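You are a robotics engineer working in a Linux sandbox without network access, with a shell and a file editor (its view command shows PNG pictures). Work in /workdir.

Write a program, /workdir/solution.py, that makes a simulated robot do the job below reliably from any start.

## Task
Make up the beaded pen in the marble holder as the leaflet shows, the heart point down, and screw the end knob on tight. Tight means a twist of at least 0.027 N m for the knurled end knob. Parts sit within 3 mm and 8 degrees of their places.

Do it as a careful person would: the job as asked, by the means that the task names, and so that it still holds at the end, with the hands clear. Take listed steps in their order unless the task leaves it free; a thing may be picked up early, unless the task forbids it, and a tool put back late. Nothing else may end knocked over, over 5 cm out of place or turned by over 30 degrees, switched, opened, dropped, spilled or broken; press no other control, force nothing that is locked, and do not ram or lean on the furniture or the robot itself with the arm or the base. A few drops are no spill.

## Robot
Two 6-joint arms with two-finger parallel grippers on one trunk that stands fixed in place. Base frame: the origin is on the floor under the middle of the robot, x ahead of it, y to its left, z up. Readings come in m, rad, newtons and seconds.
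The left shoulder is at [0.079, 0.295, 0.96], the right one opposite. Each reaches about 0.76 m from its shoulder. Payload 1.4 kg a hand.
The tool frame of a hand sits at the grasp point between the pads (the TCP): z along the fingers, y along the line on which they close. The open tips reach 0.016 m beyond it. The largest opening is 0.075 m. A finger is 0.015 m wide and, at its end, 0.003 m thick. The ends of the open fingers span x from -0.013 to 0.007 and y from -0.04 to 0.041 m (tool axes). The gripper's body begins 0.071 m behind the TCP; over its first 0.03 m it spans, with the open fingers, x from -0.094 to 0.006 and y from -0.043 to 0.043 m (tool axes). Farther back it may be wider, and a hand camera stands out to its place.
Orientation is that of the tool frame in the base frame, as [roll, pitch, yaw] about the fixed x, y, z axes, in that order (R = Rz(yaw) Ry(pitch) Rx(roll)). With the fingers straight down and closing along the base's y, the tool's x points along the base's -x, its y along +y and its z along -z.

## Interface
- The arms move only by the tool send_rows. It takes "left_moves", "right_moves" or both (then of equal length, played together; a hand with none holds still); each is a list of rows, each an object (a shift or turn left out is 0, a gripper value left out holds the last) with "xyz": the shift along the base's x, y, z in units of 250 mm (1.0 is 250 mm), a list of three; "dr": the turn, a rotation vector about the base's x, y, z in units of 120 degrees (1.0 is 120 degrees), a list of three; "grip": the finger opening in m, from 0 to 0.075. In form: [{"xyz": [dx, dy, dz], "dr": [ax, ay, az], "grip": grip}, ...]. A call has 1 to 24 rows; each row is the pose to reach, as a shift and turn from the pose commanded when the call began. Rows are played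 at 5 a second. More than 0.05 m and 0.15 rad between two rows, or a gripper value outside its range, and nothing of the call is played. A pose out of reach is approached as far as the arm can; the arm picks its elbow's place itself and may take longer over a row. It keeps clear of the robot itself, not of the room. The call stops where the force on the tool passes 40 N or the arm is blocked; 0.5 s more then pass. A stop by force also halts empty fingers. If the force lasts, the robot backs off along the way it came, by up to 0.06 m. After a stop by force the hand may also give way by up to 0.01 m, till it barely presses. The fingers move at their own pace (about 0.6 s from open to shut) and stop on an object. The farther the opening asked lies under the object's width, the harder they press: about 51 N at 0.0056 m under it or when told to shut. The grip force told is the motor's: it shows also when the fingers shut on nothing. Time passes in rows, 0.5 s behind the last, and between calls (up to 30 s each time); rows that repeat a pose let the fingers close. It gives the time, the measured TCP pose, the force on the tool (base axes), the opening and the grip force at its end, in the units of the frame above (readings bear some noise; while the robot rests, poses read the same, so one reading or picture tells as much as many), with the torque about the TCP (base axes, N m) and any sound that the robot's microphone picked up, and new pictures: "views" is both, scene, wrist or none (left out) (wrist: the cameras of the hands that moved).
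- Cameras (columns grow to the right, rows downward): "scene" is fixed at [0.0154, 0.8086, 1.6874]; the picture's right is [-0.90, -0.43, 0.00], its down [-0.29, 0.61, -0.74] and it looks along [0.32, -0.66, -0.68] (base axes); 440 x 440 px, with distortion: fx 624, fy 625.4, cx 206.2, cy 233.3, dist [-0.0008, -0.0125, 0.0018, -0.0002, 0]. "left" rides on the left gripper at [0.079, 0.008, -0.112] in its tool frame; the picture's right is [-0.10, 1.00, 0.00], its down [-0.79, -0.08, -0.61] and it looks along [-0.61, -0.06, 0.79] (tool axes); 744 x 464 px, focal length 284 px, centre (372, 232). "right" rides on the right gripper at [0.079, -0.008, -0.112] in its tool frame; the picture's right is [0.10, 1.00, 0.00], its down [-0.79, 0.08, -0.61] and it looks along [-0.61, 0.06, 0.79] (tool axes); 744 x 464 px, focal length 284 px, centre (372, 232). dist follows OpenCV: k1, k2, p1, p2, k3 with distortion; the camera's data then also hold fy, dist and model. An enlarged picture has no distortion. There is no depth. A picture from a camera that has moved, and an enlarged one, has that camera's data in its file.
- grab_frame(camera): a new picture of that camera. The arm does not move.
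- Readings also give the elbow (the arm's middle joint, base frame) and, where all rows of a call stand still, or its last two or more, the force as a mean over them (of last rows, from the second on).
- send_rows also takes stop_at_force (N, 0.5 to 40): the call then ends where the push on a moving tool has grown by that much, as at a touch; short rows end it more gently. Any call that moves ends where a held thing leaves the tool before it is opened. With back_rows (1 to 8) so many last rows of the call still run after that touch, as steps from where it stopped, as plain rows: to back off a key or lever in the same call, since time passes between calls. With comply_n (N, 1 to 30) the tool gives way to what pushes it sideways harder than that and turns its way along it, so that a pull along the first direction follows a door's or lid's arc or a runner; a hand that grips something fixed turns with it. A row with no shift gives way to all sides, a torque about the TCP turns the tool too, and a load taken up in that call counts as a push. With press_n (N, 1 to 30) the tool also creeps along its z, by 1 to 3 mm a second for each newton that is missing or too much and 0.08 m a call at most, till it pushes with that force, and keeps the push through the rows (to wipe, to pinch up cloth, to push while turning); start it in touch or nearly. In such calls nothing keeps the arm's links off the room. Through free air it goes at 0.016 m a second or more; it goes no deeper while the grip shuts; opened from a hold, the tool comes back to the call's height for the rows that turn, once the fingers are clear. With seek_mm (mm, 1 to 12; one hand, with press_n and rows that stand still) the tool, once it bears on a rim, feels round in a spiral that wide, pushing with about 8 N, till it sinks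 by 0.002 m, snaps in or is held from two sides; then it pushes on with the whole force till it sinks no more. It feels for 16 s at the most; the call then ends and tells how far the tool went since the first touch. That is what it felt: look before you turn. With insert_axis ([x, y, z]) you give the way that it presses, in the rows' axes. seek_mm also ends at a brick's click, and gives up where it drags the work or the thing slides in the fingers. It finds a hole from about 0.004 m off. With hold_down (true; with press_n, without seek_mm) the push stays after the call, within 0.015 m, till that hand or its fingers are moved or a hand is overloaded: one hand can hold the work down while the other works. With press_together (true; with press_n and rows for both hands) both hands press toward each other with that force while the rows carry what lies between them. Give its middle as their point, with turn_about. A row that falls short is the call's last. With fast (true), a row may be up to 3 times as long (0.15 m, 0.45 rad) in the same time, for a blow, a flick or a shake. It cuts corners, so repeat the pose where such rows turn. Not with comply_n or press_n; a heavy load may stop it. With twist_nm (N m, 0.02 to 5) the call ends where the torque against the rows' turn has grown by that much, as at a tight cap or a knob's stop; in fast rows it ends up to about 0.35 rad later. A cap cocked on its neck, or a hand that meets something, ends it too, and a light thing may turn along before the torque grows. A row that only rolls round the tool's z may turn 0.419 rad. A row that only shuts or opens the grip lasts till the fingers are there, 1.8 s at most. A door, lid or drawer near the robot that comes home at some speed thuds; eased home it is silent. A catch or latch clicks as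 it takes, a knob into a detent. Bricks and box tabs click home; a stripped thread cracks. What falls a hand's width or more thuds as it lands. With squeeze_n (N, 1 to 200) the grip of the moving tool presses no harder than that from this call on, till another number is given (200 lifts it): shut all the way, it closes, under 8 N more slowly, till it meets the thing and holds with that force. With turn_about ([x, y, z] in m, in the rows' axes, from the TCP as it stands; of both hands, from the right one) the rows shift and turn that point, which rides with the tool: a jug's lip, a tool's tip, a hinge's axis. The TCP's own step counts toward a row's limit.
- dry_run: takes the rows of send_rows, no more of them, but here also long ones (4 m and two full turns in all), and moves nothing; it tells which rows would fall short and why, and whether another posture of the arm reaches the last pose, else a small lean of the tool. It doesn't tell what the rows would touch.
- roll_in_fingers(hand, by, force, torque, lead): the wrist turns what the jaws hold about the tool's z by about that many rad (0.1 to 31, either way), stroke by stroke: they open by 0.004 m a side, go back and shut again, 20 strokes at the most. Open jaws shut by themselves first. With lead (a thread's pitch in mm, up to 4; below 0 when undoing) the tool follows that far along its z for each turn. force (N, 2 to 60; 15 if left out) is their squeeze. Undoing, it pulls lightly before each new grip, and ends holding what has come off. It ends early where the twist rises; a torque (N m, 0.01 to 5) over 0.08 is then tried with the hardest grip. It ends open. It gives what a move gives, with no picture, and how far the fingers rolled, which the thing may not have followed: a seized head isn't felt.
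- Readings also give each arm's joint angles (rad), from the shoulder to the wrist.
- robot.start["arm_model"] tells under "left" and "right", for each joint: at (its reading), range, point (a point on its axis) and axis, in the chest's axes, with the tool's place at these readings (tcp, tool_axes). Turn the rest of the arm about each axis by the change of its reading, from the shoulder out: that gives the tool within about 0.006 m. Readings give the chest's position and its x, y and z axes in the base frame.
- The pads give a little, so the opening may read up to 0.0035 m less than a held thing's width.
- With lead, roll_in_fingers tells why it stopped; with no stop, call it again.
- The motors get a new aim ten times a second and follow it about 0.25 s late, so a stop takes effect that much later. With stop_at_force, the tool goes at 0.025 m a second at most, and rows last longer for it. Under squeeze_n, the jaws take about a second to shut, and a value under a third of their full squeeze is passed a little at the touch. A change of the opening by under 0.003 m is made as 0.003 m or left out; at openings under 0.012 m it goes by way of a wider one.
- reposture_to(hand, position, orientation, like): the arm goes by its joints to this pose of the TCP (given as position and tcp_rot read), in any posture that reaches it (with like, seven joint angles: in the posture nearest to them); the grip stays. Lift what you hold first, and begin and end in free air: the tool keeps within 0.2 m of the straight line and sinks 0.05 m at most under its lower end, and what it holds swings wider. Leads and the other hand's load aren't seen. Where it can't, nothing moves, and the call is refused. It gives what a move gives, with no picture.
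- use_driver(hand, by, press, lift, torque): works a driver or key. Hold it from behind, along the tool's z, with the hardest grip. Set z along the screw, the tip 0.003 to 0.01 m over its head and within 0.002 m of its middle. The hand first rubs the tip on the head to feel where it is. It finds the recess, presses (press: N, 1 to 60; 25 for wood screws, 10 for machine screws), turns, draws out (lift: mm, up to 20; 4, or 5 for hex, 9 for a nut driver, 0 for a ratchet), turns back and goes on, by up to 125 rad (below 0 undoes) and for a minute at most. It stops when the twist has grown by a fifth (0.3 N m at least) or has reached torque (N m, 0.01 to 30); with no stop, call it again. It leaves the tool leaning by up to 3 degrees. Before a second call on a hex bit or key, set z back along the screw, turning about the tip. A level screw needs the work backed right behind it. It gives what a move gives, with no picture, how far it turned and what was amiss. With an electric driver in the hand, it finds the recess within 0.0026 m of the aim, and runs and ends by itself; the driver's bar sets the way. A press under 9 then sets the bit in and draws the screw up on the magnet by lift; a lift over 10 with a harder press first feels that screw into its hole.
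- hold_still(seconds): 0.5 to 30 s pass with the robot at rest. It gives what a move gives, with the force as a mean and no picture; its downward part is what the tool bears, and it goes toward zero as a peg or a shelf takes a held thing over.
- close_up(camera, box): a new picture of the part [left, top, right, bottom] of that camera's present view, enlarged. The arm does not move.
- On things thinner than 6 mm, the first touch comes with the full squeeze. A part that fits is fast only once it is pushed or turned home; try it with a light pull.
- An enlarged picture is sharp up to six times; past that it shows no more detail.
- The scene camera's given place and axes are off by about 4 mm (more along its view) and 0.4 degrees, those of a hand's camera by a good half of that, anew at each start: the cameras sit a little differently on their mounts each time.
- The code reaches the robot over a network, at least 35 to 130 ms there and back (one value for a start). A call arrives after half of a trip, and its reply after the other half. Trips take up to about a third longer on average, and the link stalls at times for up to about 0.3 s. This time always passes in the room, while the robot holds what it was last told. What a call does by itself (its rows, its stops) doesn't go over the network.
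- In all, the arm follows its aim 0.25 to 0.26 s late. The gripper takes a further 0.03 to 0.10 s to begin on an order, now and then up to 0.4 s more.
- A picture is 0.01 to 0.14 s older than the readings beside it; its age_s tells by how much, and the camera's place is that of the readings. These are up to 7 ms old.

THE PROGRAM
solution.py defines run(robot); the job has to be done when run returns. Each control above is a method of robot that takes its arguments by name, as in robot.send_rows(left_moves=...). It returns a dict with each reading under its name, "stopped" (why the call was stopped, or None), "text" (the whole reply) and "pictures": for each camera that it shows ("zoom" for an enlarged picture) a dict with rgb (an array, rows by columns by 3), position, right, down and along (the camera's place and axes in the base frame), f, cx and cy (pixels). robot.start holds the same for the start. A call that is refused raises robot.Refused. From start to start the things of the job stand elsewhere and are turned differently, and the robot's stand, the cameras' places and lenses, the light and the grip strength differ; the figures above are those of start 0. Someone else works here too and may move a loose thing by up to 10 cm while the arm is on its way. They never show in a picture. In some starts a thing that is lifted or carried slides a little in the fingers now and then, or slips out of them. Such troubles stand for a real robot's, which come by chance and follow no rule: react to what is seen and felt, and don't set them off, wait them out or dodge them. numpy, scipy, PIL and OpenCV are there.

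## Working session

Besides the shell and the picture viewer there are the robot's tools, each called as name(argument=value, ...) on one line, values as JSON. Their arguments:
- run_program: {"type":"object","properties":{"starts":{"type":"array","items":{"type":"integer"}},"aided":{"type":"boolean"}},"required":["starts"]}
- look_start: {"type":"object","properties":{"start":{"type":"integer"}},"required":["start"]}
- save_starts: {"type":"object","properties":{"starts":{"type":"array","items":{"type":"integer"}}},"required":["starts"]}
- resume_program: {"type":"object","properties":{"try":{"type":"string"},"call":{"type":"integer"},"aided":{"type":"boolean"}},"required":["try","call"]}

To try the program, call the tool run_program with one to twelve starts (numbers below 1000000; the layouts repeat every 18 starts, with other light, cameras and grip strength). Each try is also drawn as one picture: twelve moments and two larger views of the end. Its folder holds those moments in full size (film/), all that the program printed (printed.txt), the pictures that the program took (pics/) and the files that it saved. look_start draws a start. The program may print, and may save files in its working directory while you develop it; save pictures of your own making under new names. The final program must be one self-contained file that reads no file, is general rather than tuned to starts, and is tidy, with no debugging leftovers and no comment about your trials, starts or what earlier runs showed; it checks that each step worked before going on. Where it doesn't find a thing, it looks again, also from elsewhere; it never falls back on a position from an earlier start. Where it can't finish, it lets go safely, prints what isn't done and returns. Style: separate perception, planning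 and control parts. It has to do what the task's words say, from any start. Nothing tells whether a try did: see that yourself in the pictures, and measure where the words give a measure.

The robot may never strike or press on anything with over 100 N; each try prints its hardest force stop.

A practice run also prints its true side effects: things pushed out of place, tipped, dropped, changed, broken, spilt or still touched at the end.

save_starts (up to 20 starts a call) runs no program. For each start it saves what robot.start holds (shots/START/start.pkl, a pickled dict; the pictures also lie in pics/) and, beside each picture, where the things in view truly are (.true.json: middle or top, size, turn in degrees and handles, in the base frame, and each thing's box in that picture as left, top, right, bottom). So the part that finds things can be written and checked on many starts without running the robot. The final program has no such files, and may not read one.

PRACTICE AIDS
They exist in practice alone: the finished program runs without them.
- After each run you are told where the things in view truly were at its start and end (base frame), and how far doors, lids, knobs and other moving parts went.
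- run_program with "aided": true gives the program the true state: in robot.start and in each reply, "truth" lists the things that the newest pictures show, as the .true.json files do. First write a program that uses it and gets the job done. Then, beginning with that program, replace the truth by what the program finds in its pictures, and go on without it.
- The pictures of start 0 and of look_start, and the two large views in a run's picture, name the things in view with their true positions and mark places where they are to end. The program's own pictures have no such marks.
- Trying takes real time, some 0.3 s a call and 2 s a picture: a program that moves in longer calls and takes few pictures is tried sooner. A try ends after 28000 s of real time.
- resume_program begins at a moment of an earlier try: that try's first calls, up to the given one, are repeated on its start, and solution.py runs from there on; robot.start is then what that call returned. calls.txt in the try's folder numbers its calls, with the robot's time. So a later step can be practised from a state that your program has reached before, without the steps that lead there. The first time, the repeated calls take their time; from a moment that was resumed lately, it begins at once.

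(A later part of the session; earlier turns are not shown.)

```bash
cd /workdir; cat src/00_head.py src/10_geometry.py src/15_shapes.py src/17_obstacles.py
```

```text
"""Make up the beaded pen in the marble holder.

The hand cameras first calibrate both arms and map the table. Then one hand fetches each part while the
other hand's camera watches from the side, so that the part can be lined up with the socket or the rod.
"""

import contextlib
import copy
import functools
import itertools
from dataclasses import dataclass, field, replace

import cv2
import numpy as np
from scipy import ndimage
from scipy.linalg import block_diag
from scipy.sparse.csgraph import dijkstra
from scipy.spatial import ConvexHull
from scipy.spatial.distance import cdist
from scipy.spatial.transform import Rotation


class Setback(Exception):
    """A step did not work out; a fresh look at the table may mend it."""
# =============================================================================
# Geometry
# =============================================================================

UP = np.array([0.0, 0.0, 1.0])
MOVING_JOINTS = [0, 1, 3, 4, 5, 6]      # the readings list a seventh joint that is fixed
SHOULDER, ELBOW, WRIST = 1, 2, [3, 4]   # among them: those that lift the whole arm, bend it, and bend the wrist


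def unit(v):
    v = np.asarray(v, float)
    return v / np.maximum(np.linalg.norm(v, axis=-1, keepdims=True), 1e-12)


def upward(v):
    """The vector or its opposite, whichever does not point down."""
    return -v if v[2] < 0 else v


def norm(v):
    return np.linalg.norm(v, axis=-1)


def rot(vector):
    """Rotation matrix (or matrices) of a rotation vector."""
    vector = np.array(vector, float)
    return Rotation.from_rotvec(vector.reshape(-1, 3)).as_matrix().reshape(vector.shape + (3,))


def rotvec(matrix):
    return Rotation.from_matrix(np.reshape(matrix, (-1, 3, 3))).as_rotvec().reshape(np.shape(matrix)[:-1])


def spin(yaw):
    """Rotation (or rotations) about the upright."""
    return rot(np.multiply.outer(yaw, UP))


def apply(R, v):
    """Each vector turned by its rotation."""
    return np.einsum("...ij,...j->...i", R, v)


def wrap(angle, period=2 * np.pi):
    return (angle + period / 2) % period - period / 2


def heading(v):
    return np.arctan2(v[..., 1], v[..., 0])


def level(angle):
    """Horizontal unit vector with that heading."""
    return np.stack([np.cos(angle), np.sin(angle), np.zeros_like(angle)], axis=-1)


def angle_between(a, b):
    return np.arccos(np.clip(np.sum(unit(a) * unit(b), axis=-1), -1, 1))


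def turn_onto(a, b):
    """The smallest rotation that takes direction a to direction b."""
    axis = np.cross(a, b)
    if norm(axis) < 1e-9:
        axis = frame_around(a)[:, 0]
    return rot(unit(axis) * angle_between(a, b))


def frame_around(axis):
    """A right-handed frame whose third column is the axis."""
    z = unit(axis)
    x = unit(np.cross([0.0, 1.0, 0.0] if abs(z[1]) < 0.9 else [1.0, 0.0, 0.0], z))
    return np.column_stack([x, np.cross(z, x), z])


def tool_rotation(yaw, tilt):
    """Fingers down with the camera behind, then tipped forward by tilt and headed along yaw."""
    return spin(yaw) @ rot(np.multiply.outer(tilt, [0, -1, 0])) @ np.diag([-1.0, 1.0, -1.0])


def combinations_of(*lists):
    """Arrays that run through every combination of the lists' items together."""
    picks = np.indices([len(items) for items in lists]).reshape(len(lists), -1)
    return [np.asarray(items)[pick] for items, pick in zip(lists, picks)]


def nearest_point(origins, directions, guess):
    """The point that lies closest to all the given rays; the guess settles what they leave open."""
    across = np.eye(3) - directions[:, :, None] * directions[:, None, :]
    return guess + np.linalg.solve(across.sum(0) + 0.003 * np.eye(3), np.einsum("nij,nj->i", across, origins - guess))


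class Chain:
    """Kinematics of one arm; every method takes a batch of joint vectors."""

    def __init__(self, start, side):
        model = start["arm_model"][side]
        origin, axes = np.array(start["chest position"]), np.array(start["chest axes"])
        self.rest = np.array(model["at"])[MOVING_JOINTS]
        self.limits = np.array(model["range"])[MOVING_JOINTS]
        self.points = np.array(model["point"])[MOVING_JOINTS] @ axes + origin
        self.axes = unit(np.array(model["axis"])[MOVING_JOINTS] @ axes)
        self.tcp = np.array(model["tcp"]) @ axes + origin
        self.tool = rot(rotvec((np.array(model["tool_axes"]) @ axes).T))
        self.cross = np.cross(np.eye(3), self.axes[:, None, :])

    def forward(self, q):
        """TCP, tool rotation, joint points and joint axes."""
        turn = (np.asarray(q) - self.rest)[..., None, None]
        turns = np.eye(3) + np.sin(turn) * self.cross + (1 - np.cos(turn)) * (self.cross @ self.cross)
        R = np.broadcast_to(np.eye(3), turn.shape[:-3] + (3, 3))
        shift = np.zeros(turn.shape[:-3] + (3,))
        points, axes = [], []
        for j in range(6):
            points.append(R @ self.points[j] + shift)
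            axes.append(R @ self.axes[j])
            R = R @ turns[..., j, :, :]
            shift = points[-1] - R @ self.points[j]
        return R @ self.tcp + shift, R @ self.tool, np.stack(points, -2), np.stack(axes, -2)

    def pose(self, q):
        return self.forward(q)[:2]

    def jacobian(self, q):
        """TCP, tool rotation, and how the joints shift and turn the tool."""
        p, R, points, axes = self.forward(q)
        columns = np.concatenate([np.cross(axes, p[..., None, :] - points), axes], -1)
        return p, R, np.swapaxes(columns, -1, -2)

    def inverse(self, p, R, seed=None):
        """Joints for tool poses with the elbow up, and whether each pose is reached."""
        p = np.asarray(p, float)
        if seed is None:
            seed = np.zeros(p.shape[:-1] + (6,)) + [0.0, 0.5, 1.5, 0.7, np.pi / 2, 0.0]
            swing = heading(p - self.points[0]) - heading(self.points[3] - self.points[0])
            seed[..., 0] = self.rest[0] + swing * self.axes[0, 2]
        shape = p.shape[:-1]
        q = np.array(np.broadcast_to(seed, shape + (6,))).reshape(-1, 6)
        p, R = p.reshape(-1, 3), np.broadcast_to(R, shape + (3, 3)).reshape(-1, 3, 3)
        busy, misses = np.arange(len(p)), np.full(len(p), np.inf)
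        for attempt in range(30):
            at, turned, jacobian = self.jacobian(q[busy])
            error = np.hstack([p[busy] - at, 0.3 * rotvec(R[busy] @ np.swapaxes(turned, 1, 2))])
            gaining = (norm(error) > 1e-6) & ((norm(error) < 0.95 * misses[busy]) | (attempt < 8))
            misses[busy] = norm(error)
            busy, error, jacobian = busy[gaining], error[gaining], jacobian[gaining] * np.repeat([1, 0.3], 3)[:, None]
            if not len(busy):
                break
            transposed = np.swapaxes(jacobian, 1, 2)
            damping = (1e-8 + 0.02 * np.sum(error ** 2, 1))[:, None, None] * np.eye(6)
            step = np.linalg.solve(transposed @ jacobian + damping, transposed @ error[..., None])[..., 0]
            step /= np.maximum(1.0, np.abs(step).max(1, keepdims=True) / 0.5)
            q[busy] = np.clip(q[busy] + step, self.limits[:, 0] - 0.2, self.limits[:, 1] + 0.2)
        return q.reshape(shape + (6,)), misses.reshape(shape) < 1e-4
# =============================================================================
# Shapes of the parts, the hand and the things around them
# =============================================================================


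def turned_solid(profile, sides=48):
    """Points on a solid of revolution about z, from (radius, z) pairs in mm."""
    ring = level(np.arange(sides) * 2 * np.pi / sides)
    return np.vstack([radius * ring + z * UP for radius, z in profile]) / 1000


def dome(radius, base, rise, angles):
    return [(radius * np.cos(a), base + rise * np.sin(a)) for a in np.radians(angles)]


def heart_lobe(sign):
    """One convex half of the heart, whose faces look along y."""
    rim = np.array([(0, -10), (4.5, -10), (9.3, -5.0), (12.3, -0.5), (13, 3.5), (12.3, 6.8), (9.8, 9.3),
                    (6.3, 10), (2.8, 8.9), (0, 6.3)])
    face = rim + (rim[:, :1] > 0) * unit((5, 1) - rim) * 1.0
    return np.array([(sign * x, side * y, z) for outline, y in ((rim, 4.3), (face, 5.5))
                     for x, z in outline for side in (1, -1)]) / 1000


def barrel_pieces(foot=-64, rod_foot=9):
    """The barrel's six-sided body, collar and rod; foot and rod_foot tell in mm where they begin to show."""
    body = turned_solid([(4.6 if foot == -64 else 5.77, foot), (5.77, foot + 2), (5.77, 5)], 6)[:, [1, 0, 2]]
    return (("pink", body), ("gold", turned_solid([(5.5, 5), (5.5, 9)], 24)),
            ("gold", turned_solid([(1.3, rod_foot), (1.3, 78.4), (0.7, 79)], 16)))


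def all_round(width, height=0.0):
    return tuple((angle, width, height, 0.0) for angle in range(0, 360, 15))


@dataclass(frozen=True, eq=False)
class Kind:
    """A sort of part. Its frame has z along the bore, pointing up in the finished pen."""

    name: str
    pieces: tuple           # convex pieces of its outline, as (colour, points)
    height: float
    squeeze: float          # N
    grips: tuple            # (hand's heading in degrees, width between the pads, height on the part, drawback)
    rests: tuple            # ways to lie, as (turn from upright, degrees of yaw after which it looks the same)
    tilts: tuple = tuple(range(-30, 80, 5))     # degrees by which a hand may lean against the bore
    reversible: bool = False
    soft: bool = False

    @property
    def colour(self):
        return self.pieces[0][0]

    @property
    def points(self):
        return np.vstack([points for _, points in self.pieces])

    @property
    def is_ball(self):
        return self.pieces[0][1] is BALL


UPRIGHT, ON_SIDE = (0, 0, 0), (0, np.pi / 2, 0)
BALL = turned_solid(dome(8, 0, 8, np.linspace(-61, 61, 15)))
PURPLE = Kind("purple bead", (("purple", BALL),), 0.014, 3, all_round(0.016), ((UPRIGHT, 0),),
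              reversible=True, soft=True)
GREEN = replace(PURPLE, name="green bead", pieces=(("green", BALL),))
SPACER = Kind("gold spacer", (("gold", turned_solid([(3.3, -4), (6.85, -2.3), (6.85, 2.3), (3.3, 4)])),),
              0.008, 9, all_round(0.014), ((UPRIGHT, 0), (ON_SIDE, 180)), reversible=True)
HEART = Kind("heart bead", (("red", heart_lobe(1)), ("red", heart_lobe(-1))), 0.020, 3,
             ((0, 0.011, 0.0, 0.0), (180, 0.011, 0.0, 0.0), (90, 0.026, 0.0035, 0.6), (270, 0.026, 0.0035, 0.6)),
             ((UPRIGHT, 180), ((np.pi / 2, 0, 0), 360), ((0, 0.88, 0), 360), ((np.pi, 0, 0), 180)), soft=True)
KNOB = Kind("end knob", (("gold", turned_solid([(6.3, -8), (6.9, -7.4)] + dome(6.9, 1.5, 6.5, range(0, 90, 11)))),),
            0.016, 9, all_round(0.014, -0.003), ((UPRIGHT, 0), (ON_SIDE, 360)))
BARREL = Kind("pen barrel", barrel_pieces() + (("gold", turned_solid([(0.6, -79), (4.0, -64)], 24)),), 0.158, 25,
              tuple((angle, 0.010 if angle % 60 else 0.0115, -0.031, 0.0) for angle in range(0, 360, 30)),
              ((ON_SIDE, 360),), tilts=(60, 65, 70))
BEADS = (PURPLE, SPACER, HEART, SPACER, GREEN)      # from the collar up, as the leaflet shows them

PINK_MIDDLE, COLLAR_TOP, ROD_TOP = -0.0295, 0.009, 0.079     # in the barrel's frame
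HOLDER_RADIUS, HOLDER_HEIGHT, SOCKET_DEPTH = 0.040, 0.044, 0.036
MOUTH_LEVEL, KNOB_SEAT = SOCKET_DEPTH - ROD_TOP, 0.083      # likewise, once the pen stands in the holder
HOLDER = turned_solid([(42, 2), (42, -44)])         # about the socket's mouth, a little enlarged


def stack_top(count):
    """Height in the barrel's frame up to which so many beads fill the rod."""
    return COLLAR_TOP + sum(kind.height for kind in BEADS[:count])


def seat_of(kind, count):
    """Height in the barrel's frame at which a part's middle comes to rest over so many beads."""
    return KNOB_SEAT + 0.002 if kind is KNOB else stack_top(count) + kind.height / 2


def pen_pieces(count):
    """What shows of the pen in the holder with so many beads on. The heart spins freely, so it only hides things."""
    pieces = barrel_pieces(1000 * MOUTH_LEVEL, 1000 * stack_top(count))
    for k, kind in enumerate(BEADS[:count]):
        colour, points = (None, turned_solid([(6, -10), (13, 0), (13, 10)], 16)) if kind is HEART else kind.pieces[0]
        pieces += ((colour, points + (stack_top(k) + kind.height / 2) * UP),)
    return pieces


PAD_DEPTHS = (0.010, 0.011, 0.012, 0.013, 0.0138, 0.0145, 0.0152)      # along the tool's z, where the pads may hold


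def hand_pieces(opening):
    """The fingers and the body of a hand, as convex point sets in its tool frame."""
    def slab(stations):
        return np.array([(x, y, z) for z, back, front, inner, outer in stations
                         for x in (back, front) for y in (inner, outer)]) / 1000

    stations = [(17, -5, 7, 0, 3), (-3, -23, 7, 0, 7), (-33, -50, 7, 0, 22), (-52, -94, 7, 0, 28)]
    finger = [slab(pair) for pair in zip(stations, stations[1:])]
    fingers = [(piece + [0, opening / 2, 0]) * [1, side, 1] for side in (1, -1) for piece in finger]
    rail = slab([(-56, -94, 7, -46, 46), (-88, -94, 7, -46, 46)])
    motor = turned_solid([(31, -88), (31, -200)], 8) + [-0.044, 0, 0]
    return fingers + [rail, motor]


def finger_ends(opening):
    """The outline of the two fingers' ends in the tool frame."""
    stations = [(16.3, -4.8, 4.8, 2.0), (15.1, -7.1, 6, 2.2), (-25, -43, 6, 10.3)]
    finger = np.array([(x, y + 0.3 + 500 * opening, z) for z, back, front, thickness in stations
                       for x in (back, front) for y in (0, thickness)]) / 1000
    return tuple(("dark", finger * [1, side, 1]) for side in (1, -1))


def fingertips(opening):
    return np.array([(x, side * (opening / 2 + 0.003), 0.017) for x in (-0.005, 0.007) for side in (1, -1)])
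def box_points(length, width, bottom, top):
    return np.array([(x * length / 2, y * width / 2, z)
                     for z in (bottom, top) for x, y in ((1, 1), (-1, 1), (-1, -1), (1, -1))])


BOARD = box_points(0.136, 0.100, 0.0, 0.010)
BOARD_PEGS = np.array([(x, y, 0.017) for x in (-0.046, 0.0, 0.046) for y in (-0.028, 0.028)])
REST_HEIGHT, REST_BED = 0.020, 0.009        # REST_BED: from the barrel down to the pen rest's plate
FAR = 0.04                                  # larger gaps are not told apart

# The tape dispenser about its middle, with its pink blade toward -x: corners, margin and height of each piece.
DISPENSER_SIDE, DISPENSER_HEIGHT = 0.107, 0.082
DISPENSER_BLADE = np.linspace([-0.044, -0.028, 0], [-0.044, 0.024, 0], 14)
DISPENSER = ((box_points(0.105, 0.110, 0, 0)[:4], 0.004, 0.019), (DISPENSER_BLADE[[0, -1]], 0.013, 0.036),
             (box_points(0.045, 0.024, 0, 0)[:4] + [0.017, 0.039, 0], 0.009, DISPENSER_HEIGHT))


@dataclass(eq=False)
class Block:
    """An upright obstacle over a convex footprint, given by its corners and a rounding radius."""

    corners: np.ndarray
    radius: float
    top: float

    def aside(self, points):
        """Level distance of each point from the footprint; below zero inside."""
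        corners = np.atleast_2d(self.corners) @ np.array([1, 1j, 0])[:self.corners.shape[-1]]
        offsets = (points[..., 0] + 1j * points[..., 1])[..., None] - corners
        sides = np.roll(corners, -1) - corners
        shares = offsets * sides.conj() / np.maximum(np.abs(sides) ** 2, 1e-12)
        inside = (shares.imag > 0).all(-1) | (shares.imag < 0).all(-1)
        return np.abs(offsets - shares.real.clip(0, 1) * sides).min(-1) * np.where(inside, -1, 1) - self.radius

    def gap(self, points, radii=0.0):
        """Distance of each point or sphere from the block; below zero inside."""
        corners, margin = np.atleast_2d(self.corners), self.radius + radii + FAR
        near = points[..., 2] < self.top + radii + FAR
        for k in (0, 1):
            near &= (points[..., k] > corners[:, k].min() - margin) & (points[..., k] < corners[:, k].max() + margin)
        aside, above = self.aside(points[near]), points[near][:, 2] - self.top
        gaps = np.full(points.shape[:-1], np.inf)
        gaps[near] = np.where((aside > 0) & (above > 0), np.hypot(aside, above), np.maximum(aside, above))
        return np.minimum(gaps - radii, FAR)


@dataclass(eq=False)
class Wall:
    """A sheet and all that is behind it."""

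    middle: np.ndarray
    normal: np.ndarray
    half_width: float = np.inf

    def gap(self, points, radii=0.0):
        along = unit(np.cross(self.normal, UP))
        beside = np.abs(points @ along - self.middle @ along) - self.half_width
        return np.maximum(points @ self.normal - self.middle @ self.normal, beside) - radii


@dataclass(eq=False)
class Part:
    """A part and where it is. While it is only sighted, its kind is a guess from its colour."""

    kind: Kind
    p: np.ndarray
    R: np.ndarray = field(default_factory=lambda: np.eye(3))
    identified: bool = False

    @property
    def points(self):
        return self.p + self.kind.points @ self.R.T

    @property
    def axis(self):
        return self.R[:, 2]

    @property
    def foot(self):
        return self.points[:, 2].min()

    def at(self, height):
        """The point on its axis at that height in its own frame."""
        return self.p + height * self.axis

    def as_sighting(self):
        return Part(BARREL, self.at(PINK_MIDDLE), self.R) if self.kind is BARREL else Part(self.kind, self.p)

    @property
    def block(self):
        points = self.points
        if self.kind is BARREL:
            return Block(np.array([self.at(-ROD_TOP), self.at(ROD_TOP)]), 0.006, points[:, 2].max())
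        doubt = 0.0 if self.identified else 0.004
        return Block(self.p, norm((points - self.p)[:, :2]).max() + doubt, points[:, 2].max() + doubt)


def standing_pen(mouth):
    return Part(BARREL, mouth - MOUTH_LEVEL * UP)


@dataclass(eq=False)
class Load:
    """A part in a hand: its place and turn in the tool frame, and the hand's turn when it was picked up."""

    kind: Kind
    offset: np.ndarray
    turn: np.ndarray
    width: float
    picked_with: np.ndarray

    def part(self, p, R):
        return Part(self.kind, p + R @ self.offset, R @ self.turn, True)

    def tool_pose(self, p, R):
        """The pose (or poses) of the tool that gives the part this pose."""
        tool = R @ self.turn.T
        return p - tool @ self.offset, tool

    def felt_as(self, opening):
        """The opening tells whether the six-sided barrel is held by its flats or by its corners."""
        if self.kind is BARREL and (opening < 0.0103) != (self.width < 0.0103):
            self.turn, self.width = self.turn @ spin(np.pi / 6), 0.0215 - self.width

    @property
    def overhang(self):
        """How far the fingertips reach past the part's lower end."""
        return max(0.0, -((fingertips(self.width) - self.offset) @ self.turn[:, 2]).min() - self.kind.height / 2)


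@dataclass(eq=False)
class Scene:
    """What is known of the table."""

    table: float
    walls: list
    blocks: list = field(default_factory=list)
    bare: np.ndarray = None         # mask of the free table on the grid
    holder: np.ndarray = None       # the socket's mouth
    socket_yaw: float = None        # the heading of one of its flats
    parts: list = field(default_factory=list)
    pen: Part = None                # the barrel, once it stands in the holder
    soundings: list = field(default_factory=list)       # points measured on the table's top

    def obstacles(self, without=()):
        things = self.walls + self.blocks + [part.block for part in self.parts if part not in without]
        if self.holder is not None:
            things.append(Block(self.holder, HOLDER_RADIUS + 0.002, self.holder[2]))
        if self.pen and self.pen not in without:
            things.append(Block(self.pen.at(0.04), 0.014, self.pen.at(ROD_TOP + KNOB.height)[2]))
        return [thing for thing in things if thing not in without]

    def table_at(self, point):
        """The table's height as measured near a place."""
        soundings = np.array(self.soundings + [np.r_[self.holder[:2], self.table]])
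        return np.average(soundings[:, 2], weights=1 / (norm((soundings - point)[:, :2]) + 0.03) ** 2)

    def support(self, part):
        """The block on which a part lies, or None for the table."""
        under = [block for block in self.blocks if block.corners.ndim > 1 and block.aside(part.at(
            part.kind.grips[0][2])) < 0 and part.foot > (self.table + min(block.top, self.table + 0.014)) / 2]
        return min(under, key=lambda block: abs(block.top - part.foot), default=None)
```

```bash
cd /workdir; cat src/40_plan.py src/45_grasp.py
```

```text
# =============================================================================
# Planning: free space, routes and places to look from
# =============================================================================

FULL_OPENING = 0.075
TRAVEL_GAP, ARM_GAP = 0.025, 0.035      # kept from all things when travelling, and on top of that from the other arm
# Near the ends of a route less room will do: at most so much there, and so much more for each metre from there.
NARROWS = ((TRAVEL_GAP, 0.2), (0.013, 0.07), (0.007, 0.03))
LEAST_BEND = 0.52                       # rad at the elbow; in a straighter arm the joints' friction reads as a crash
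SPHERE_MARGIN = 0.004                   # by which the spheres that stand for a hand reach past it, away from the tips
SURROUNDINGS = [Block(box_points(0.31, 1.4, 0, 0)[:4], 0.0, 0.90),          # the robot's own stand
                Wall(np.array([0, 0.62, 0]), np.array([0, -1.0, 0])),       # bounds of the room that the arms may use
                Wall(np.array([0, -0.62, 0]), np.array([0, 1.0, 0]))]

# Poses of the left hand from which the table is mapped: x, y, z, and yaw, tilt and lean in degrees.
SURVEY_POSES = ((0.28, 0.36, 1.02, 10, 5, 0), (0.39, 0.34, 0.95, -45, 25, 0), (0.38, 0.24, 1.02, 35, 25, -15),
                (0.28, 0.18, 0.94, -10, 22, 20), (0.39, 0.12, 0.93, 30, 20, 0), (0.37, 0.06, 1.02, -60, 5, -10),
                (0.30, 0.00, 0.96, 0, 5, 0), (0.38, -0.05, 0.98, -30, 30, 15))


def ground(height):
    return Block(np.zeros(2), 10.0, height)


def sight_gap(target, offsets, screens):
    """How far the lines of sight to the target, from cameras at those offsets, pass from the screens."""
    line = target + np.multiply.outer(np.linspace(0.1, 0.9, 33), offsets)
    return np.min([thing.gap(line).min(0) for thing in screens], 0)


@functools.cache
def hand_spheres(millimetres):
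    """Rows of x, y, z and radius that fill the fingers and their rail, finely at the tips."""
    spheres = []
    for piece, (spacing, radius) in zip(hand_pieces(millimetres / 1000),
                                        2 * [(0.004, 0.0), (0.011, 0.003), (0.025, 0.006)] + [(0.032, 0.008)]):
        corners = piece.reshape(2, 2, 2, 3)
        blends = [np.linspace([1, 0], [0, 1], 1 + int(np.ceil(norm(np.diff(corners, axis=k)).max() / spacing)))
                  for k in range(3)]
        centres = np.einsum("ai,bj,ck,ijkx->abcx", *blends, corners).reshape(-1, 3)
        spheres.append(np.column_stack([centres, np.full(len(centres), radius)]))
    return np.vstack(spheres)


@dataclass(eq=False)
class OtherArm:
    """The other arm as an obstacle."""

    centres: np.ndarray
    radii: np.ndarray

    def gap(self, points, radii=0.0):
        reach = self.radii[:, None] + np.max(radii) + ARM_GAP + FAR
        near = np.all((points > (self.centres - reach).min(0)) & (points < (self.centres + reach).max(0)), -1)
        gaps = np.full(points.shape[:-1], np.inf)
        gaps[near] = (cdist(points[near], self.centres) - self.radii).min(1) - ARM_GAP
        return np.minimum(gaps - radii, FAR)


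class Planner:
    """Finds postures and routes for one arm. A hand is described by its opening and its load, if any."""

    def __init__(self, model):
        self.model = model
        self.base = model.chain.points[0]
        self.mirror = np.sign(self.base[1])
        self.shunned = []       # postures in which something went wrong
        self.parked = model.joints_for(np.array([0.24, 0.40 * self.mirror, 1.0]), tool_rotation(0, 0))[0]

    def parked_obstacle(self):
        return self.as_obstacle(self.parked)

    def survey_postures(self, lowest, stray):
        """stray, from -1 to 1, shifts and turns all the poses a little."""
        for x, y, z, *angles in SURVEY_POSES:
            yaw, tilt, lean = np.radians(angles) * [self.mirror, 1, self.mirror]
            R = tool_rotation(yaw + 0.15 * stray, tilt) @ rot([lean, 0, 0])
            joints, reached = self.model.joints_for(np.array([x, (y + 0.03 * stray) * self.mirror, max(z, lowest)]), R)
            if reached:
                yield joints

    def postures(self, p, R, seed=None):
        """Joints for tool poses, and a cost that grows as they get awkward and is infinite where they fail."""
        q, reached = self.model.joints_for(p, R, seed)
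        limits = self.model.chain.limits
        room = np.minimum(q - limits[:, 0], limits[:, 1] - q).min(-1)
        strain = np.max([0 * room, (0.28 - room) / 0.22, 2 - q[..., ELBOW] / LEAST_BEND, (q[..., ELBOW] - 2.3) / 0.55,
                         (np.abs(q[..., WRIST[1]] - np.pi / 2) - 0.8) / 0.55], 0)
        doubt = sum(np.maximum(1 - norm(q - posture) / 0.5, 0) for posture in self.shunned)
        return q, np.where(reached & (strain < 1), strain ** 2 + doubt, np.inf)

    def spheres(self, joints, opening, load=None, coarse=False):
        """Centres and radii of spheres that cover the arm and its load."""
        p, R, points, _ = self.model.forward(np.asarray(joints))
        hand = ([(-0.044, 0, -0.07, 0.07), (-0.012, 0, -0.015, 0.025 + opening / 2)] if coarse
                else hand_spheres(round(1000 * opening)))
        camera = self.model.mount_place + [0.008, 0, -0.008]
        local = [hand, [(-0.044, 0, z, 0.035) for z in (-0.105, -0.135, -0.165, -0.195)],
                 [(*camera, 0.022)], [(x, 0, camera[2], 0.012) for x in (0.005, 0.025, 0.045, 0.062)]]
        if load:
            reach, radius = (ROD_TOP - 0.003, 0.006) if load.kind is BARREL else (0, norm(load.kind.points).max())
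            heights = np.arange(-reach, reach + 1e-3, 0.019)
            local.append([(*(load.offset + z * load.turn[:, 2]), radius) for z in heights])
        local = np.vstack(local)
        links = [(1, 2, share, 0.05) for share in ((0, 0.25, 0.5, 0.75) if coarse else (0.75,))]
        links += [(2, 3, share, 0.05) for share in (0, 0.2, 0.4, 0.6, 0.8)] + [(3, 4, share, 0.042) for share in (0, 1)]
        centres = [(1 - share) * points[..., a, :] + share * points[..., b, :] for a, b, share, _ in links]
        return (np.concatenate([p[..., None, :] + local[:, :3] @ np.swapaxes(R, -1, -2), np.stack(centres, -2)], -2),
                np.r_[local[:, 3], [link[3] for link in links]])

    def as_obstacle(self, joints, opening=FULL_OPENING, load=None):
        """This arm in one or more postures, for the other arm to keep clear of."""
        centres, radii = self.spheres(joints, opening, load, coarse=True)
        return OtherArm(centres.reshape(-1, 3), np.broadcast_to(radii, centres.shape[:-1]).ravel())

    def gap(self, joints, obstacles, opening, load=None, trim=0.0):
        """For each posture, how far the arm stays from the obstacles, with its spheres made smaller by trim."""
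        centres, radii = self.spheres(joints, opening, load)
        radii = np.maximum(radii - trim, 0)
        return np.min([thing.gap(centres, radii).min(-1) for thing in obstacles], 0).clip(None, FAR)

    def stations(self):
        """A stock of easy postures over the table, with their camera's place and axes."""
        x, y, z, yaw, tilt = np.random.default_rng(0).uniform([0.18, -0.45, 0.82, -1.3, -0.1],
                                                              [0.62, 0.50, 1.08, 1.3, 1.2], (12000, 5)).T
        p = np.column_stack([x, y, z])
        R = tool_rotation(heading(p - self.base) + yaw, tilt)
        q, cost = self.postures(p, R)
        return (q[cost < 0.4], *self.model.camera(p[cost < 0.4], R[cost < 0.4]))

    def route(self, start, goal, obstacles, opening, load=None):
        """Postures between which the joints can run straight from start to goal, by the roomiest way; or None."""
        ends = np.array([start, goal])
        end_places, end_gaps = self.model.pose(ends)[0], self.gap(ends, obstacles, opening, load)

        def clear(joints, narrowest, widening):
            from_ends = norm(self.model.pose(joints)[0][:, None] - end_places)
            needed = (np.minimum(end_gaps - 0.003, narrowest) + widening * from_ends).min(1).clip(None, TRAVEL_GAP)
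            return self.gap(joints, obstacles, opening, load) >= needed

        ways = (self.search(ends, lambda joints: clear(joints, *narrows)) for narrows in NARROWS)
        return next(filter(None, ways), None)

    def search(self, ends, clear):
        """The shortest way between two postures on which all postures are clear, or None."""
        def passable(a, b):
            return clear(np.linspace(a, b, 3 + int(np.abs(b - a).max() / 0.03))).all()

        if passable(*ends):
            return [ends[1]]
        vias = [self.parked]
        for q, p, R in zip(ends, *self.model.pose(ends)):
            homeward = level(heading(self.base - p))
            up, back = combinations_of([0.04, 0.09, 0.16], [0 * UP, 0.05 * homeward, 0.12 * homeward, -0.06 * R[:, 2]])
            lifted, cost = self.postures(p + up[:, None] * UP + back, np.broadcast_to(R, (len(up), 3, 3)), q)
            vias += list(lifted[np.isfinite(cost)])
        stock = self.stations[0]
        vias = np.vstack([vias, stock[np.argsort(cdist(stock, ends).sum(1))[:800:16]]])
        nodes = np.vstack([ends, vias[clear(vias)]])
        places = self.model.pose(nodes)[0]
        lengths, checked = cdist(places, places) + 0.1 * cdist(nodes, nodes) + 0.08, {}
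        while len(checked) < 250:
            total, before = dijkstra(lengths, indices=1, return_predecessors=True)
            if np.isinf(total[0]):
                break
            way = [0]
            while way[-1] != 1:
                way.append(before[way[-1]])
            for a, b in zip(way, way[1:]):
                if (a, b) not in checked:
                    checked[a, b] = passable(nodes[a], nodes[b])
                if not checked[a, b]:
                    lengths[a, b] = lengths[b, a] = np.inf
                    break
            else:
                return list(nodes[way[1:]])
        return None

    def outlooks(self, target, screens):
        """Stations whose camera sees the target past the fingers and the screens, and its offset from the target."""
        joints, places, axes = self.stations
        right, down, depth = np.einsum("ni,nij->jn", target - places, axes)
        framed = (depth > 0.13) & (np.abs(right) < 0.8 * depth) & (np.abs(down + 0.45 * depth) < 0.17 * depth)
        joints, offsets = joints[framed], places[framed] - target
        free = sight_gap(target, offsets, screens) > 0.005
        return joints[free], offsets[free]

    def viewpoints(self, target, now, earlier, obstacles, screens, opening, load=None):
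        """Postures for a close look at the target, best first, well off the earlier cameras' lines of sight."""
        joints, offsets = self.outlooks(target, screens)
        steepness = angle_between(offsets, UP) - np.radians(52 if earlier else 38)
        cost = 6 * np.abs(norm(offsets) - 0.2) + np.abs(steepness) + 0.12 * norm(joints - now)
        for place in earlier:
            cost += 3 * np.maximum(np.radians(50) - angle_between(offsets, place - target), 0)
        order = np.argsort(cost)[:40]
        return [joints[k] for k in order if self.gap(joints[k], obstacles, opening, load) > TRAVEL_GAP]

    def watchpoints(self, target, part, worker_view, now, obstacles, screens):
        """Postures from which a part in the other hand and the target below it show best, each from another side.

        The line of sight has to cross that of the other hand's camera, and yet to pass between its fingers.
        """
        joints, offsets = self.outlooks(target, screens)
        across = np.abs(np.sin(heading(offsets) - heading(worker_view.place - target)))
        steep = np.maximum(np.radians(55) - angle_between(offsets, UP), 0)
        merit = across / np.maximum(norm(offsets), 0.25) * np.exp(-steep - 0.05 * norm(joints - now))
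        sectors = np.round(heading(offsets) / np.radians(8))
        order = np.concatenate([[]] + [np.flatnonzero(sectors == sector)[np.argsort(-merit[sectors == sector])[:12]]
                                       for sector in set(sectors[across > 0.5])]).astype(int)
        order = order[self.gap(joints[order], obstacles, FULL_OPENING) > TRAVEL_GAP] if len(order) else order
        below, best = target + turned_solid([(4, 0), (4, -30)], 6), {}
        for k in order:
            if len(best.setdefault(sectors[k], [])) < 4:
                view = View(self.model, joints[k], FULL_OPENING, None, worker_view.hands[0])
                merit[k] *= bulk_in_sight(view, part) * np.mean(~hidden(view, below, hand_solids(view))) ** 2
                best[sectors[k]].append(k)
        chosen = [max(ks, key=lambda k: merit[k]) for ks in best.values()]
        return [joints[k] for k in sorted(chosen, key=lambda k: -merit[k]) if merit[k] > 0]
# =============================================================================
# Planning: grasps, and where a held part goes
# =============================================================================

STANDOFF = 0.04         # the last stretch before a grasp or a release is straight down
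HOVER = 0.010           # between a part and the pen or the holder while it is lined up
FIRST_HOVER = 0.03      # likewise, before it is known how the part sits in the fingers
INSERTION = 0.026       # of the barrel into the socket before it is let go
FIRST_TURN = np.radians(30)     # of the knob before it is let go
FLIP = rot([np.pi, 0, 0])


@dataclass(eq=False)
class Grasp:
    planner: Planner
    load: Load
    flip: np.ndarray        # from the part's frame as it was found to its frame as it is held
    opening: float
    cost: float

    def tool_pose(self, part):
        return self.load.tool_pose(part.p, part.R @ self.flip)

    def load_at(self, part, p, opening):
        """What the hand holds after shutting to that opening at that place."""
        planned_p, R = self.tool_pose(part)
        load = replace(self.load, offset=self.load.offset + (planned_p - p) @ R * [1, 0, 1])
        if not -0.0045 < opening - load.width < 0.002:
            raise Setback(f"the fingers have not got the {part.kind.name} properly")
        return load


def pad_point(R, height, opening):
    """Where to take a point at that height over a surface, as deep between the pads as the tips allow; or None."""
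    lean = np.clip(-R[2, 0] / np.sin(np.radians(25)), -1, 1)
    for depth in PAD_DEPTHS:
        pad = np.array([0.001 + 0.33 * lean * (depth - 0.007), 0, depth])
        if height + ((fingertips(opening) - pad) @ R[2]).min() > 0.0002:
            return pad
    return None


def holds_for_pen(part):
    """Ways to hold a part with the jaws across its bore, as (flip, tool rotation, point, width, drawback)."""
    kind = part.kind
    grips, tilts, flips = combinations_of(kind.grips, kind.tilts, [np.eye(3), FLIP][:1 + kind.reversible])
    R = part.R @ flips @ tool_rotation(np.radians(grips[:, 0]), np.radians(tilts))
    drawbacks = grips[:, 3] + 0.6 * R[:, 2, 1] ** 2 + ((tilts - (68 if kind is BARREL else 25)) / 50) ** 2
    return zip(flips, R, part.p + grips[:, 2:3] * part.axis, grips[:, 1], drawbacks)


def loose_holds(part):
    """Ways to hold a part that are good enough to move it elsewhere on the table.

    A heart that stands on its head is best taken across its width by a slanting hand, which can lay it on its face.
    """
    kind, standing = part.kind, abs(part.axis[2]) > 0.9
    any_way = kind.is_ball or standing
    yaws = np.arange(0, 360, 90 if kind in (HEART, BARREL) else 15)
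    leans = (0, -10, 10) if kind.is_ball else (0,)
    reach = 0.022 if kind is BARREL else 0.003
    middle = part.at(kind.grips[-1][2] if standing or kind is BARREL else 0.0)
    for yaw, tilt, lean in np.radians(combinations_of(yaws, (-15, 0, 10, 15, 20, 30, 40, 47), leans)).T:
        R = tool_rotation(heading(part.R[:, 1]) + yaw, tilt) @ rot([lean, 0, 0])
        width = np.ptp(part.points @ R[:, 1])
        askew = 0 if any_way else 1.5 * abs(np.sin(2 * yaw)) + 0.3 * abs(R[:, 1] @ part.axis)
        stays_inverted = part.axis[2] < -0.9 and (width < 0.02 or 0 <= tilt < np.radians(25))
        for aside in (0,) if any_way else (0, -1, 1):
            if width < 0.04:
                drawback = askew + 0.3 * abs(aside) + 2 * abs(lean) + 3 * stays_inverted
                yield np.eye(3), R, middle + aside * reach * np.cross(R[:, 1], UP), width, drawback


def candidate_grasps(planner, part, holds, floor):
    """Each hold whose fingertips stay above the floor, with roomy and with snug jaws, cheapest first."""
    grasps = []
    for flip, R, point, width, drawback in holds:
        if R[2, 2] > -0.55 or abs(R[2, 1]) > 0.55:
            continue
        swerve = abs(wrap(np.arctan2(-R[0, 1], R[1, 1]) - heading(point - planner.base)))
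        for spare, snugness in ((0.012, 0.0), (0.006, 0.25)):
            pad = pad_point(R, point[2] - floor, width + spare)
            if pad is not None and swerve < 2.3:
                load = Load(part.kind, pad + (part.p - point) @ R, R.T @ part.R @ flip, width, R)
                cost = drawback + snugness + 30 * (pad[2] - PAD_DEPTHS[0]) + 0.15 * swerve
                grasps.append(Grasp(planner, load, flip, round(width + spare, 3), cost))
    return sorted(grasps, key=lambda grasp: grasp.cost)


def find_grasps(planner, scene, part, holds, other_arm, onward_cost=lambda load: 0.0, worst=np.inf):
    """The cheapest holds that the arm can take without touching anything else, best first."""
    support = scene.support(part)
    if support and part.kind is BARREL:
        floor, sunk = part.foot - REST_BED, 0.0
    else:       # the map is taken to be out by as much as the part's foot is off its support
        floor, sunk = part.foot, (support.top if support else scene.table) - part.foot
    around = scene.obstacles(without=(part, support)) + SURROUNDINGS + [other_arm]
    lifts = (sunk + np.array([0, 0.3, 1]) * STANDOFF)[:, None, None] * UP
    waiting, found = candidate_grasps(planner, part, holds, floor), []
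    while waiting and waiting[0].cost < min([worst] + [grasp.cost for grasp in found]):
        batch, waiting = waiting[:48], waiting[48:]
        p, R = map(np.array, zip(*(grasp.tool_pose(part) for grasp in batch)))
        joints, strain = planner.postures(p + lifts, R)
        for opening in {grasp.opening for grasp in batch}:
            chosen = np.flatnonzero(np.isfinite(strain.max(0)) & [grasp.opening == opening for grasp in batch])
            if len(chosen):
                gaps = planner.gap(joints[:, chosen], around, opening).min(0)
                clear = (gaps > -SPHERE_MARGIN) & (planner.gap(joints[0, chosen], [ground(floor + sunk)], opening) > 0)
                tight = clear & (gaps < 0.001)
                if tight.any():
                    trimmed = planner.gap(joints[:, chosen[tight]], around, opening, trim=SPHERE_MARGIN)
                    clear[tight] = trimmed.min(0) > 0.0005
                for k, gap in zip(chosen[clear], gaps[clear]):
                    cost = batch[k].cost + strain[:, k].max() + 1.5 * max(1 - gap / 0.009, 0) ** 2
                    if cost < worst and np.isfinite(onward_cost(batch[k].load)):
                        found.append(replace(batch[k], cost=cost + onward_cost(batch[k].load)))
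    return sorted(found, key=lambda grasp: grasp.cost)


def target_of(scene, kind, count):
    """Where a part goes on: the point that its lower end has to pass, and how far past that it is carried."""
    if kind is BARREL:
        return scene.holder, INSERTION
    return scene.pen.at(ROD_TOP), 0.002 if kind is KNOB else ROD_TOP - stack_top(count) - 0.003


def pose_over(scene, load, count, turn, gap):
    """The tool pose that holds the load's lower end that far over the rod's end or the socket."""
    lean = np.eye(3) if load.kind is BARREL else turn_onto(UP, scene.pen.axis)
    target = target_of(scene, load.kind, count)[0]
    return load.tool_pose(target + (gap + load.kind.height / 2) * lean[:, 2], lean @ turn)


def plan_delivery(planner, scene, load, count, other_arm):
    """The cost and the part's rotation of the best way to bring a load to the pen or the holder."""
    kind = load.kind
    target, travel = target_of(scene, kind, count)
    turns = spin(scene.socket_yaw + np.arange(6) * np.pi / 3 if kind is BARREL else np.radians(np.arange(0, 360, 10)))
    p, R = pose_over(scene, load, count, turns, np.array([FIRST_HOVER, 0, -travel])[:, None, None])
    joints, strain = planner.postures(p, R)
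    costs = strain.max(0) + 0.3 * np.abs(wrap(heading(np.cross(R[:, :, 1], UP)) - heading(target - planner.base)))
    chosen = np.flatnonzero(np.isfinite(costs))
    if len(chosen):
        around = scene.obstacles(without=(scene.pen,)) + SURROUNDINGS + [ground(scene.table), other_arm]
        gap = planner.gap(joints[:, chosen], around, load.width + 0.012).min(0)
        costs[chosen] += np.where(gap > 0.004, np.maximum(1 - gap / 0.02, 0) ** 2, np.inf)
    if kind is KNOB:
        costs = np.maximum(costs, np.roll(costs, round(np.degrees(FIRST_TURN) / 10)))
    return costs.min(), turns[costs.argmin()]


def free_spots(scene):
    """Places on the bare table, among the known things and well clear of each."""
    known = [np.atleast_2d(block.corners)[:, :2] for block in scene.blocks if block.top < scene.table + HOLDER_HEIGHT]
    known += [point[:2] for point in [scene.holder] + scene.soundings + [p.p for p in scene.parts if p.identified]]
    hull = cv2.convexHull(np.vstack(known).astype(np.float32))[:, 0]
    room = ndimage.distance_transform_edt(scene.bare)[::10, ::10] * CELL
    spots = GRID[::10, ::10][room > 0.025]
    spots = np.column_stack([spots, np.full(len(spots), scene.table + 0.002)])
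    apart = np.min([thing.gap(spots) for thing in scene.obstacles()], 0)
    return spots[(apart > 0.03) & (Block(hull.astype(float), 0.015, 0.0).aside(spots) < 0)]


def release_turns(load):
    """Tool rotations that set a load down as it lay, a round bead in any steady way, or a heart on its face."""
    as_it_lay = spin(np.radians(np.arange(0, 360, 30))) @ load.picked_with
    turns = tool_rotation(*combinations_of(np.radians(np.arange(-150, 181, 30)), np.radians([-25, -10, 10, 30, 45])))
    if load.kind.is_ball:
        turns = np.vstack([as_it_lay, turns])
        slope = np.abs(turns[:, 2] @ load.turn[:, 2])
        return turns[(slope > np.cos(np.radians(14))) | (slope < np.cos(np.radians(60)))]
    on_face = (load.kind is HEART) & (np.abs(turns[:, 2] @ load.turn[:, 1]) > np.cos(np.radians(38)))
    return np.vstack([as_it_lay, turns[on_face]])


def at_rest(part):
    """A part as it will lie once it is let go."""
    if part.kind.is_ball:
        return replace(part, R=np.eye(3) if abs(part.axis[2]) > 0.9 else lying_along(upward(part.axis)))
    if part.kind is HEART and abs(part.R[2, 1]) > 0.7:
        return replace(part, R=turn_onto(upward(part.R[:, 1]), UP) @ part.R)
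    return part


def plan_put_downs(planner, scene, load, other_arm):
    """Ways to set a load down on the table, as (cost, tool pose, part), best first."""
    spots, turns = free_spots(scene), release_turns(load)
    if not len(spots) or not len(turns):
        return []
    spots, R = combinations_of(spots[np.argsort(norm(spots[:, :2] - [0.42, 0.05]))[:60:2]], turns)
    lowest = np.vstack([load.offset + load.kind.points @ load.turn.T, fingertips(load.width + 0.008)])
    p = spots - apply(R, load.offset)
    p[:, 2] = scene.table - (R[:, 2] @ lowest.T).min(1)
    joints, strain = planner.postures(np.array([p + 0.002 * UP, p + STANDOFF * UP]), R)
    chosen = np.flatnonzero(np.isfinite(strain.max(0)))
    if not len(chosen):
        return []
    around = scene.obstacles() + SURROUNDINGS + [other_arm]
    gap = planner.gap(joints[:, chosen], around, load.width + 0.012, load).min(0)
    under = planner.gap(joints[0, chosen], [ground(scene.table)], load.width + 0.008)
    ways = []
    for k in chosen[(gap > 0.008) & (under > 0)]:
        held = load.part(p[k], R[k])
        part = at_rest(held)
        fall = abs(abs(part.axis[2]) - abs(held.axis[2]))
        cost = strain[:, k].max() + 3 * norm(spots[k, :2] - [0.42, 0.05]) + 0.5 * (1 - part.axis[2]) + 0.5 * fall
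        ways.append((cost, (p[k] + (scene.table_at(p[k]) - scene.table) * UP, R[k]), part))
    return sorted(ways, key=lambda way: way[0])


class FetchPlan:
    """Works out which arm takes a part and how, and whether the part must first be moved to a better place."""

    DETOUR = 1.2        # the cost of setting a part down and taking it again
    ANOTHER = 8.0       # the cost of a part that then lies in the open but needs yet another detour

    def __init__(self, planners, scene, count):
        self.scene, self.count, self.deliveries = scene, count, {}
        self.arms = [(one, other.parked_obstacle) for one, other in (planners, planners[::-1])]

    def delivery_cost(self, planner, other_arm, load):
        key = (planner, *np.round(load.turn[:, 2], 2), round(load.width, 4))
        if key not in self.deliveries:
            self.deliveries[key] = plan_delivery(planner, self.scene, load, self.count, other_arm)[0]
        return self.deliveries[key]

    def direct(self, scene, part):
        """The cost and the grasp of the best way straight to the pen."""
        best = (np.inf, None)
        for planner, other_arm in sorted(self.arms, key=lambda arm: norm(arm[0].base - part.p)):
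            onward = functools.partial(self.delivery_cost, planner, other_arm)
            for grasp in find_grasps(planner, scene, part, holds_for_pen(part), other_arm, onward, best[0])[:1]:
                best = min(best, (grasp.cost, grasp), key=lambda way: way[0])
        return best

    def detours(self, scene, part):
        """Some ways by way of a free spot, as (cost, grasp, tool pose at the spot). The part is taken in that scene."""
        emptied = replace(self.scene, parts=[other for other in self.scene.parts if other is not part])
        for planner, other_arm in self.arms:
            grasps = find_grasps(planner, scene, part, loose_holds(part), other_arm)
            for grasp in grasps[:12:3] if part.kind.is_ball else grasps[:1]:
                tried = set()
                for cost, pose, moved in plan_put_downs(planner, emptied, grasp.load, other_arm):
                    way = (*np.round(1.6 * moved.axis), *np.round(moved.p[:2] / 0.12))
                    if way not in tried and len(tried) < (4 if part.kind.is_ball else 14):
                        tried.add(way)
                        onward = min(self.direct(emptied, moved)[0], self.ANOTHER)
                        yield self.DETOUR + 0.5 * (grasp.cost + cost) + onward, grasp, pose

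    def best(self, part, may_detour):
        """The grasp, and the tool pose at which to set the part down if it cannot go straight to the pen."""
        cost, grasp = self.direct(self.scene, part)
        ways = [(cost, grasp, None)]
        if cost > self.DETOUR + 0.8 and (may_detour or grasp is None):
            ways += self.detours(self.scene, part)
        cost, grasp, pose = min(ways, key=lambda way: way[0])
        if np.isinf(cost):
            raise Setback(f"there is no way to take the {part.kind.name}")
        return grasp, pose


def plan_clearing(planners, scene, part):
    """The grasp and the put-down pose for a part that the standing pen would make hard to take; else None."""
    later = replace(scene, pen=standing_pen(scene.holder))
    plan = FetchPlan(planners, later, BEADS.index(part.kind) if part.kind in BEADS else len(BEADS))
    cost = plan.direct(later, part)[0]
    if cost < plan.DETOUR + 0.8:
        return None
    return min([(cost, None)] + [(cost, way) for cost, *way in plan.detours(scene, part)], key=lambda way: way[0])[1]


def plan_strokes(planner, scene, other_arm):
    """The best clockwise sweep for turning the knob: its cost, the tool's rotations along it, and the pad point."""
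    around = scene.obstacles(without=(scene.pen,)) + SURROUNDINGS + [ground(scene.table), other_arm]
    knob = scene.pen.at(KNOB_SEAT + KNOB.grips[0][2])
    yaws = heading(knob - planner.base) + np.radians(np.arange(110, -111, -10))
    best = (np.inf, None, None)
    for tilt in np.radians([10, 20, 30, 40, 50, 60]):
        R = tool_rotation(yaws, tilt)
        pad = pad_point(R[0], 0.0065, 0.014)
        joints, strains = planner.postures(knob - R @ pad + np.array([0, STANDOFF])[:, None, None] * UP, R)
        strain = np.where(planner.gap(joints[0], around, 0.03) < 0.015, np.inf, strains.max(0))
        for steps in range(4, 11):
            for first in range(len(yaws) - steps):
                sweep, off_centre = slice(first, first + steps + 1), abs(first + steps / 2 - len(yaws) // 2)
                cost = strain[sweep].max() + 6 / steps + 0.5 * tilt + 0.01 * off_centre
                if cost < best[0]:
                    best = (cost, R[sweep], pad)
    return best
```

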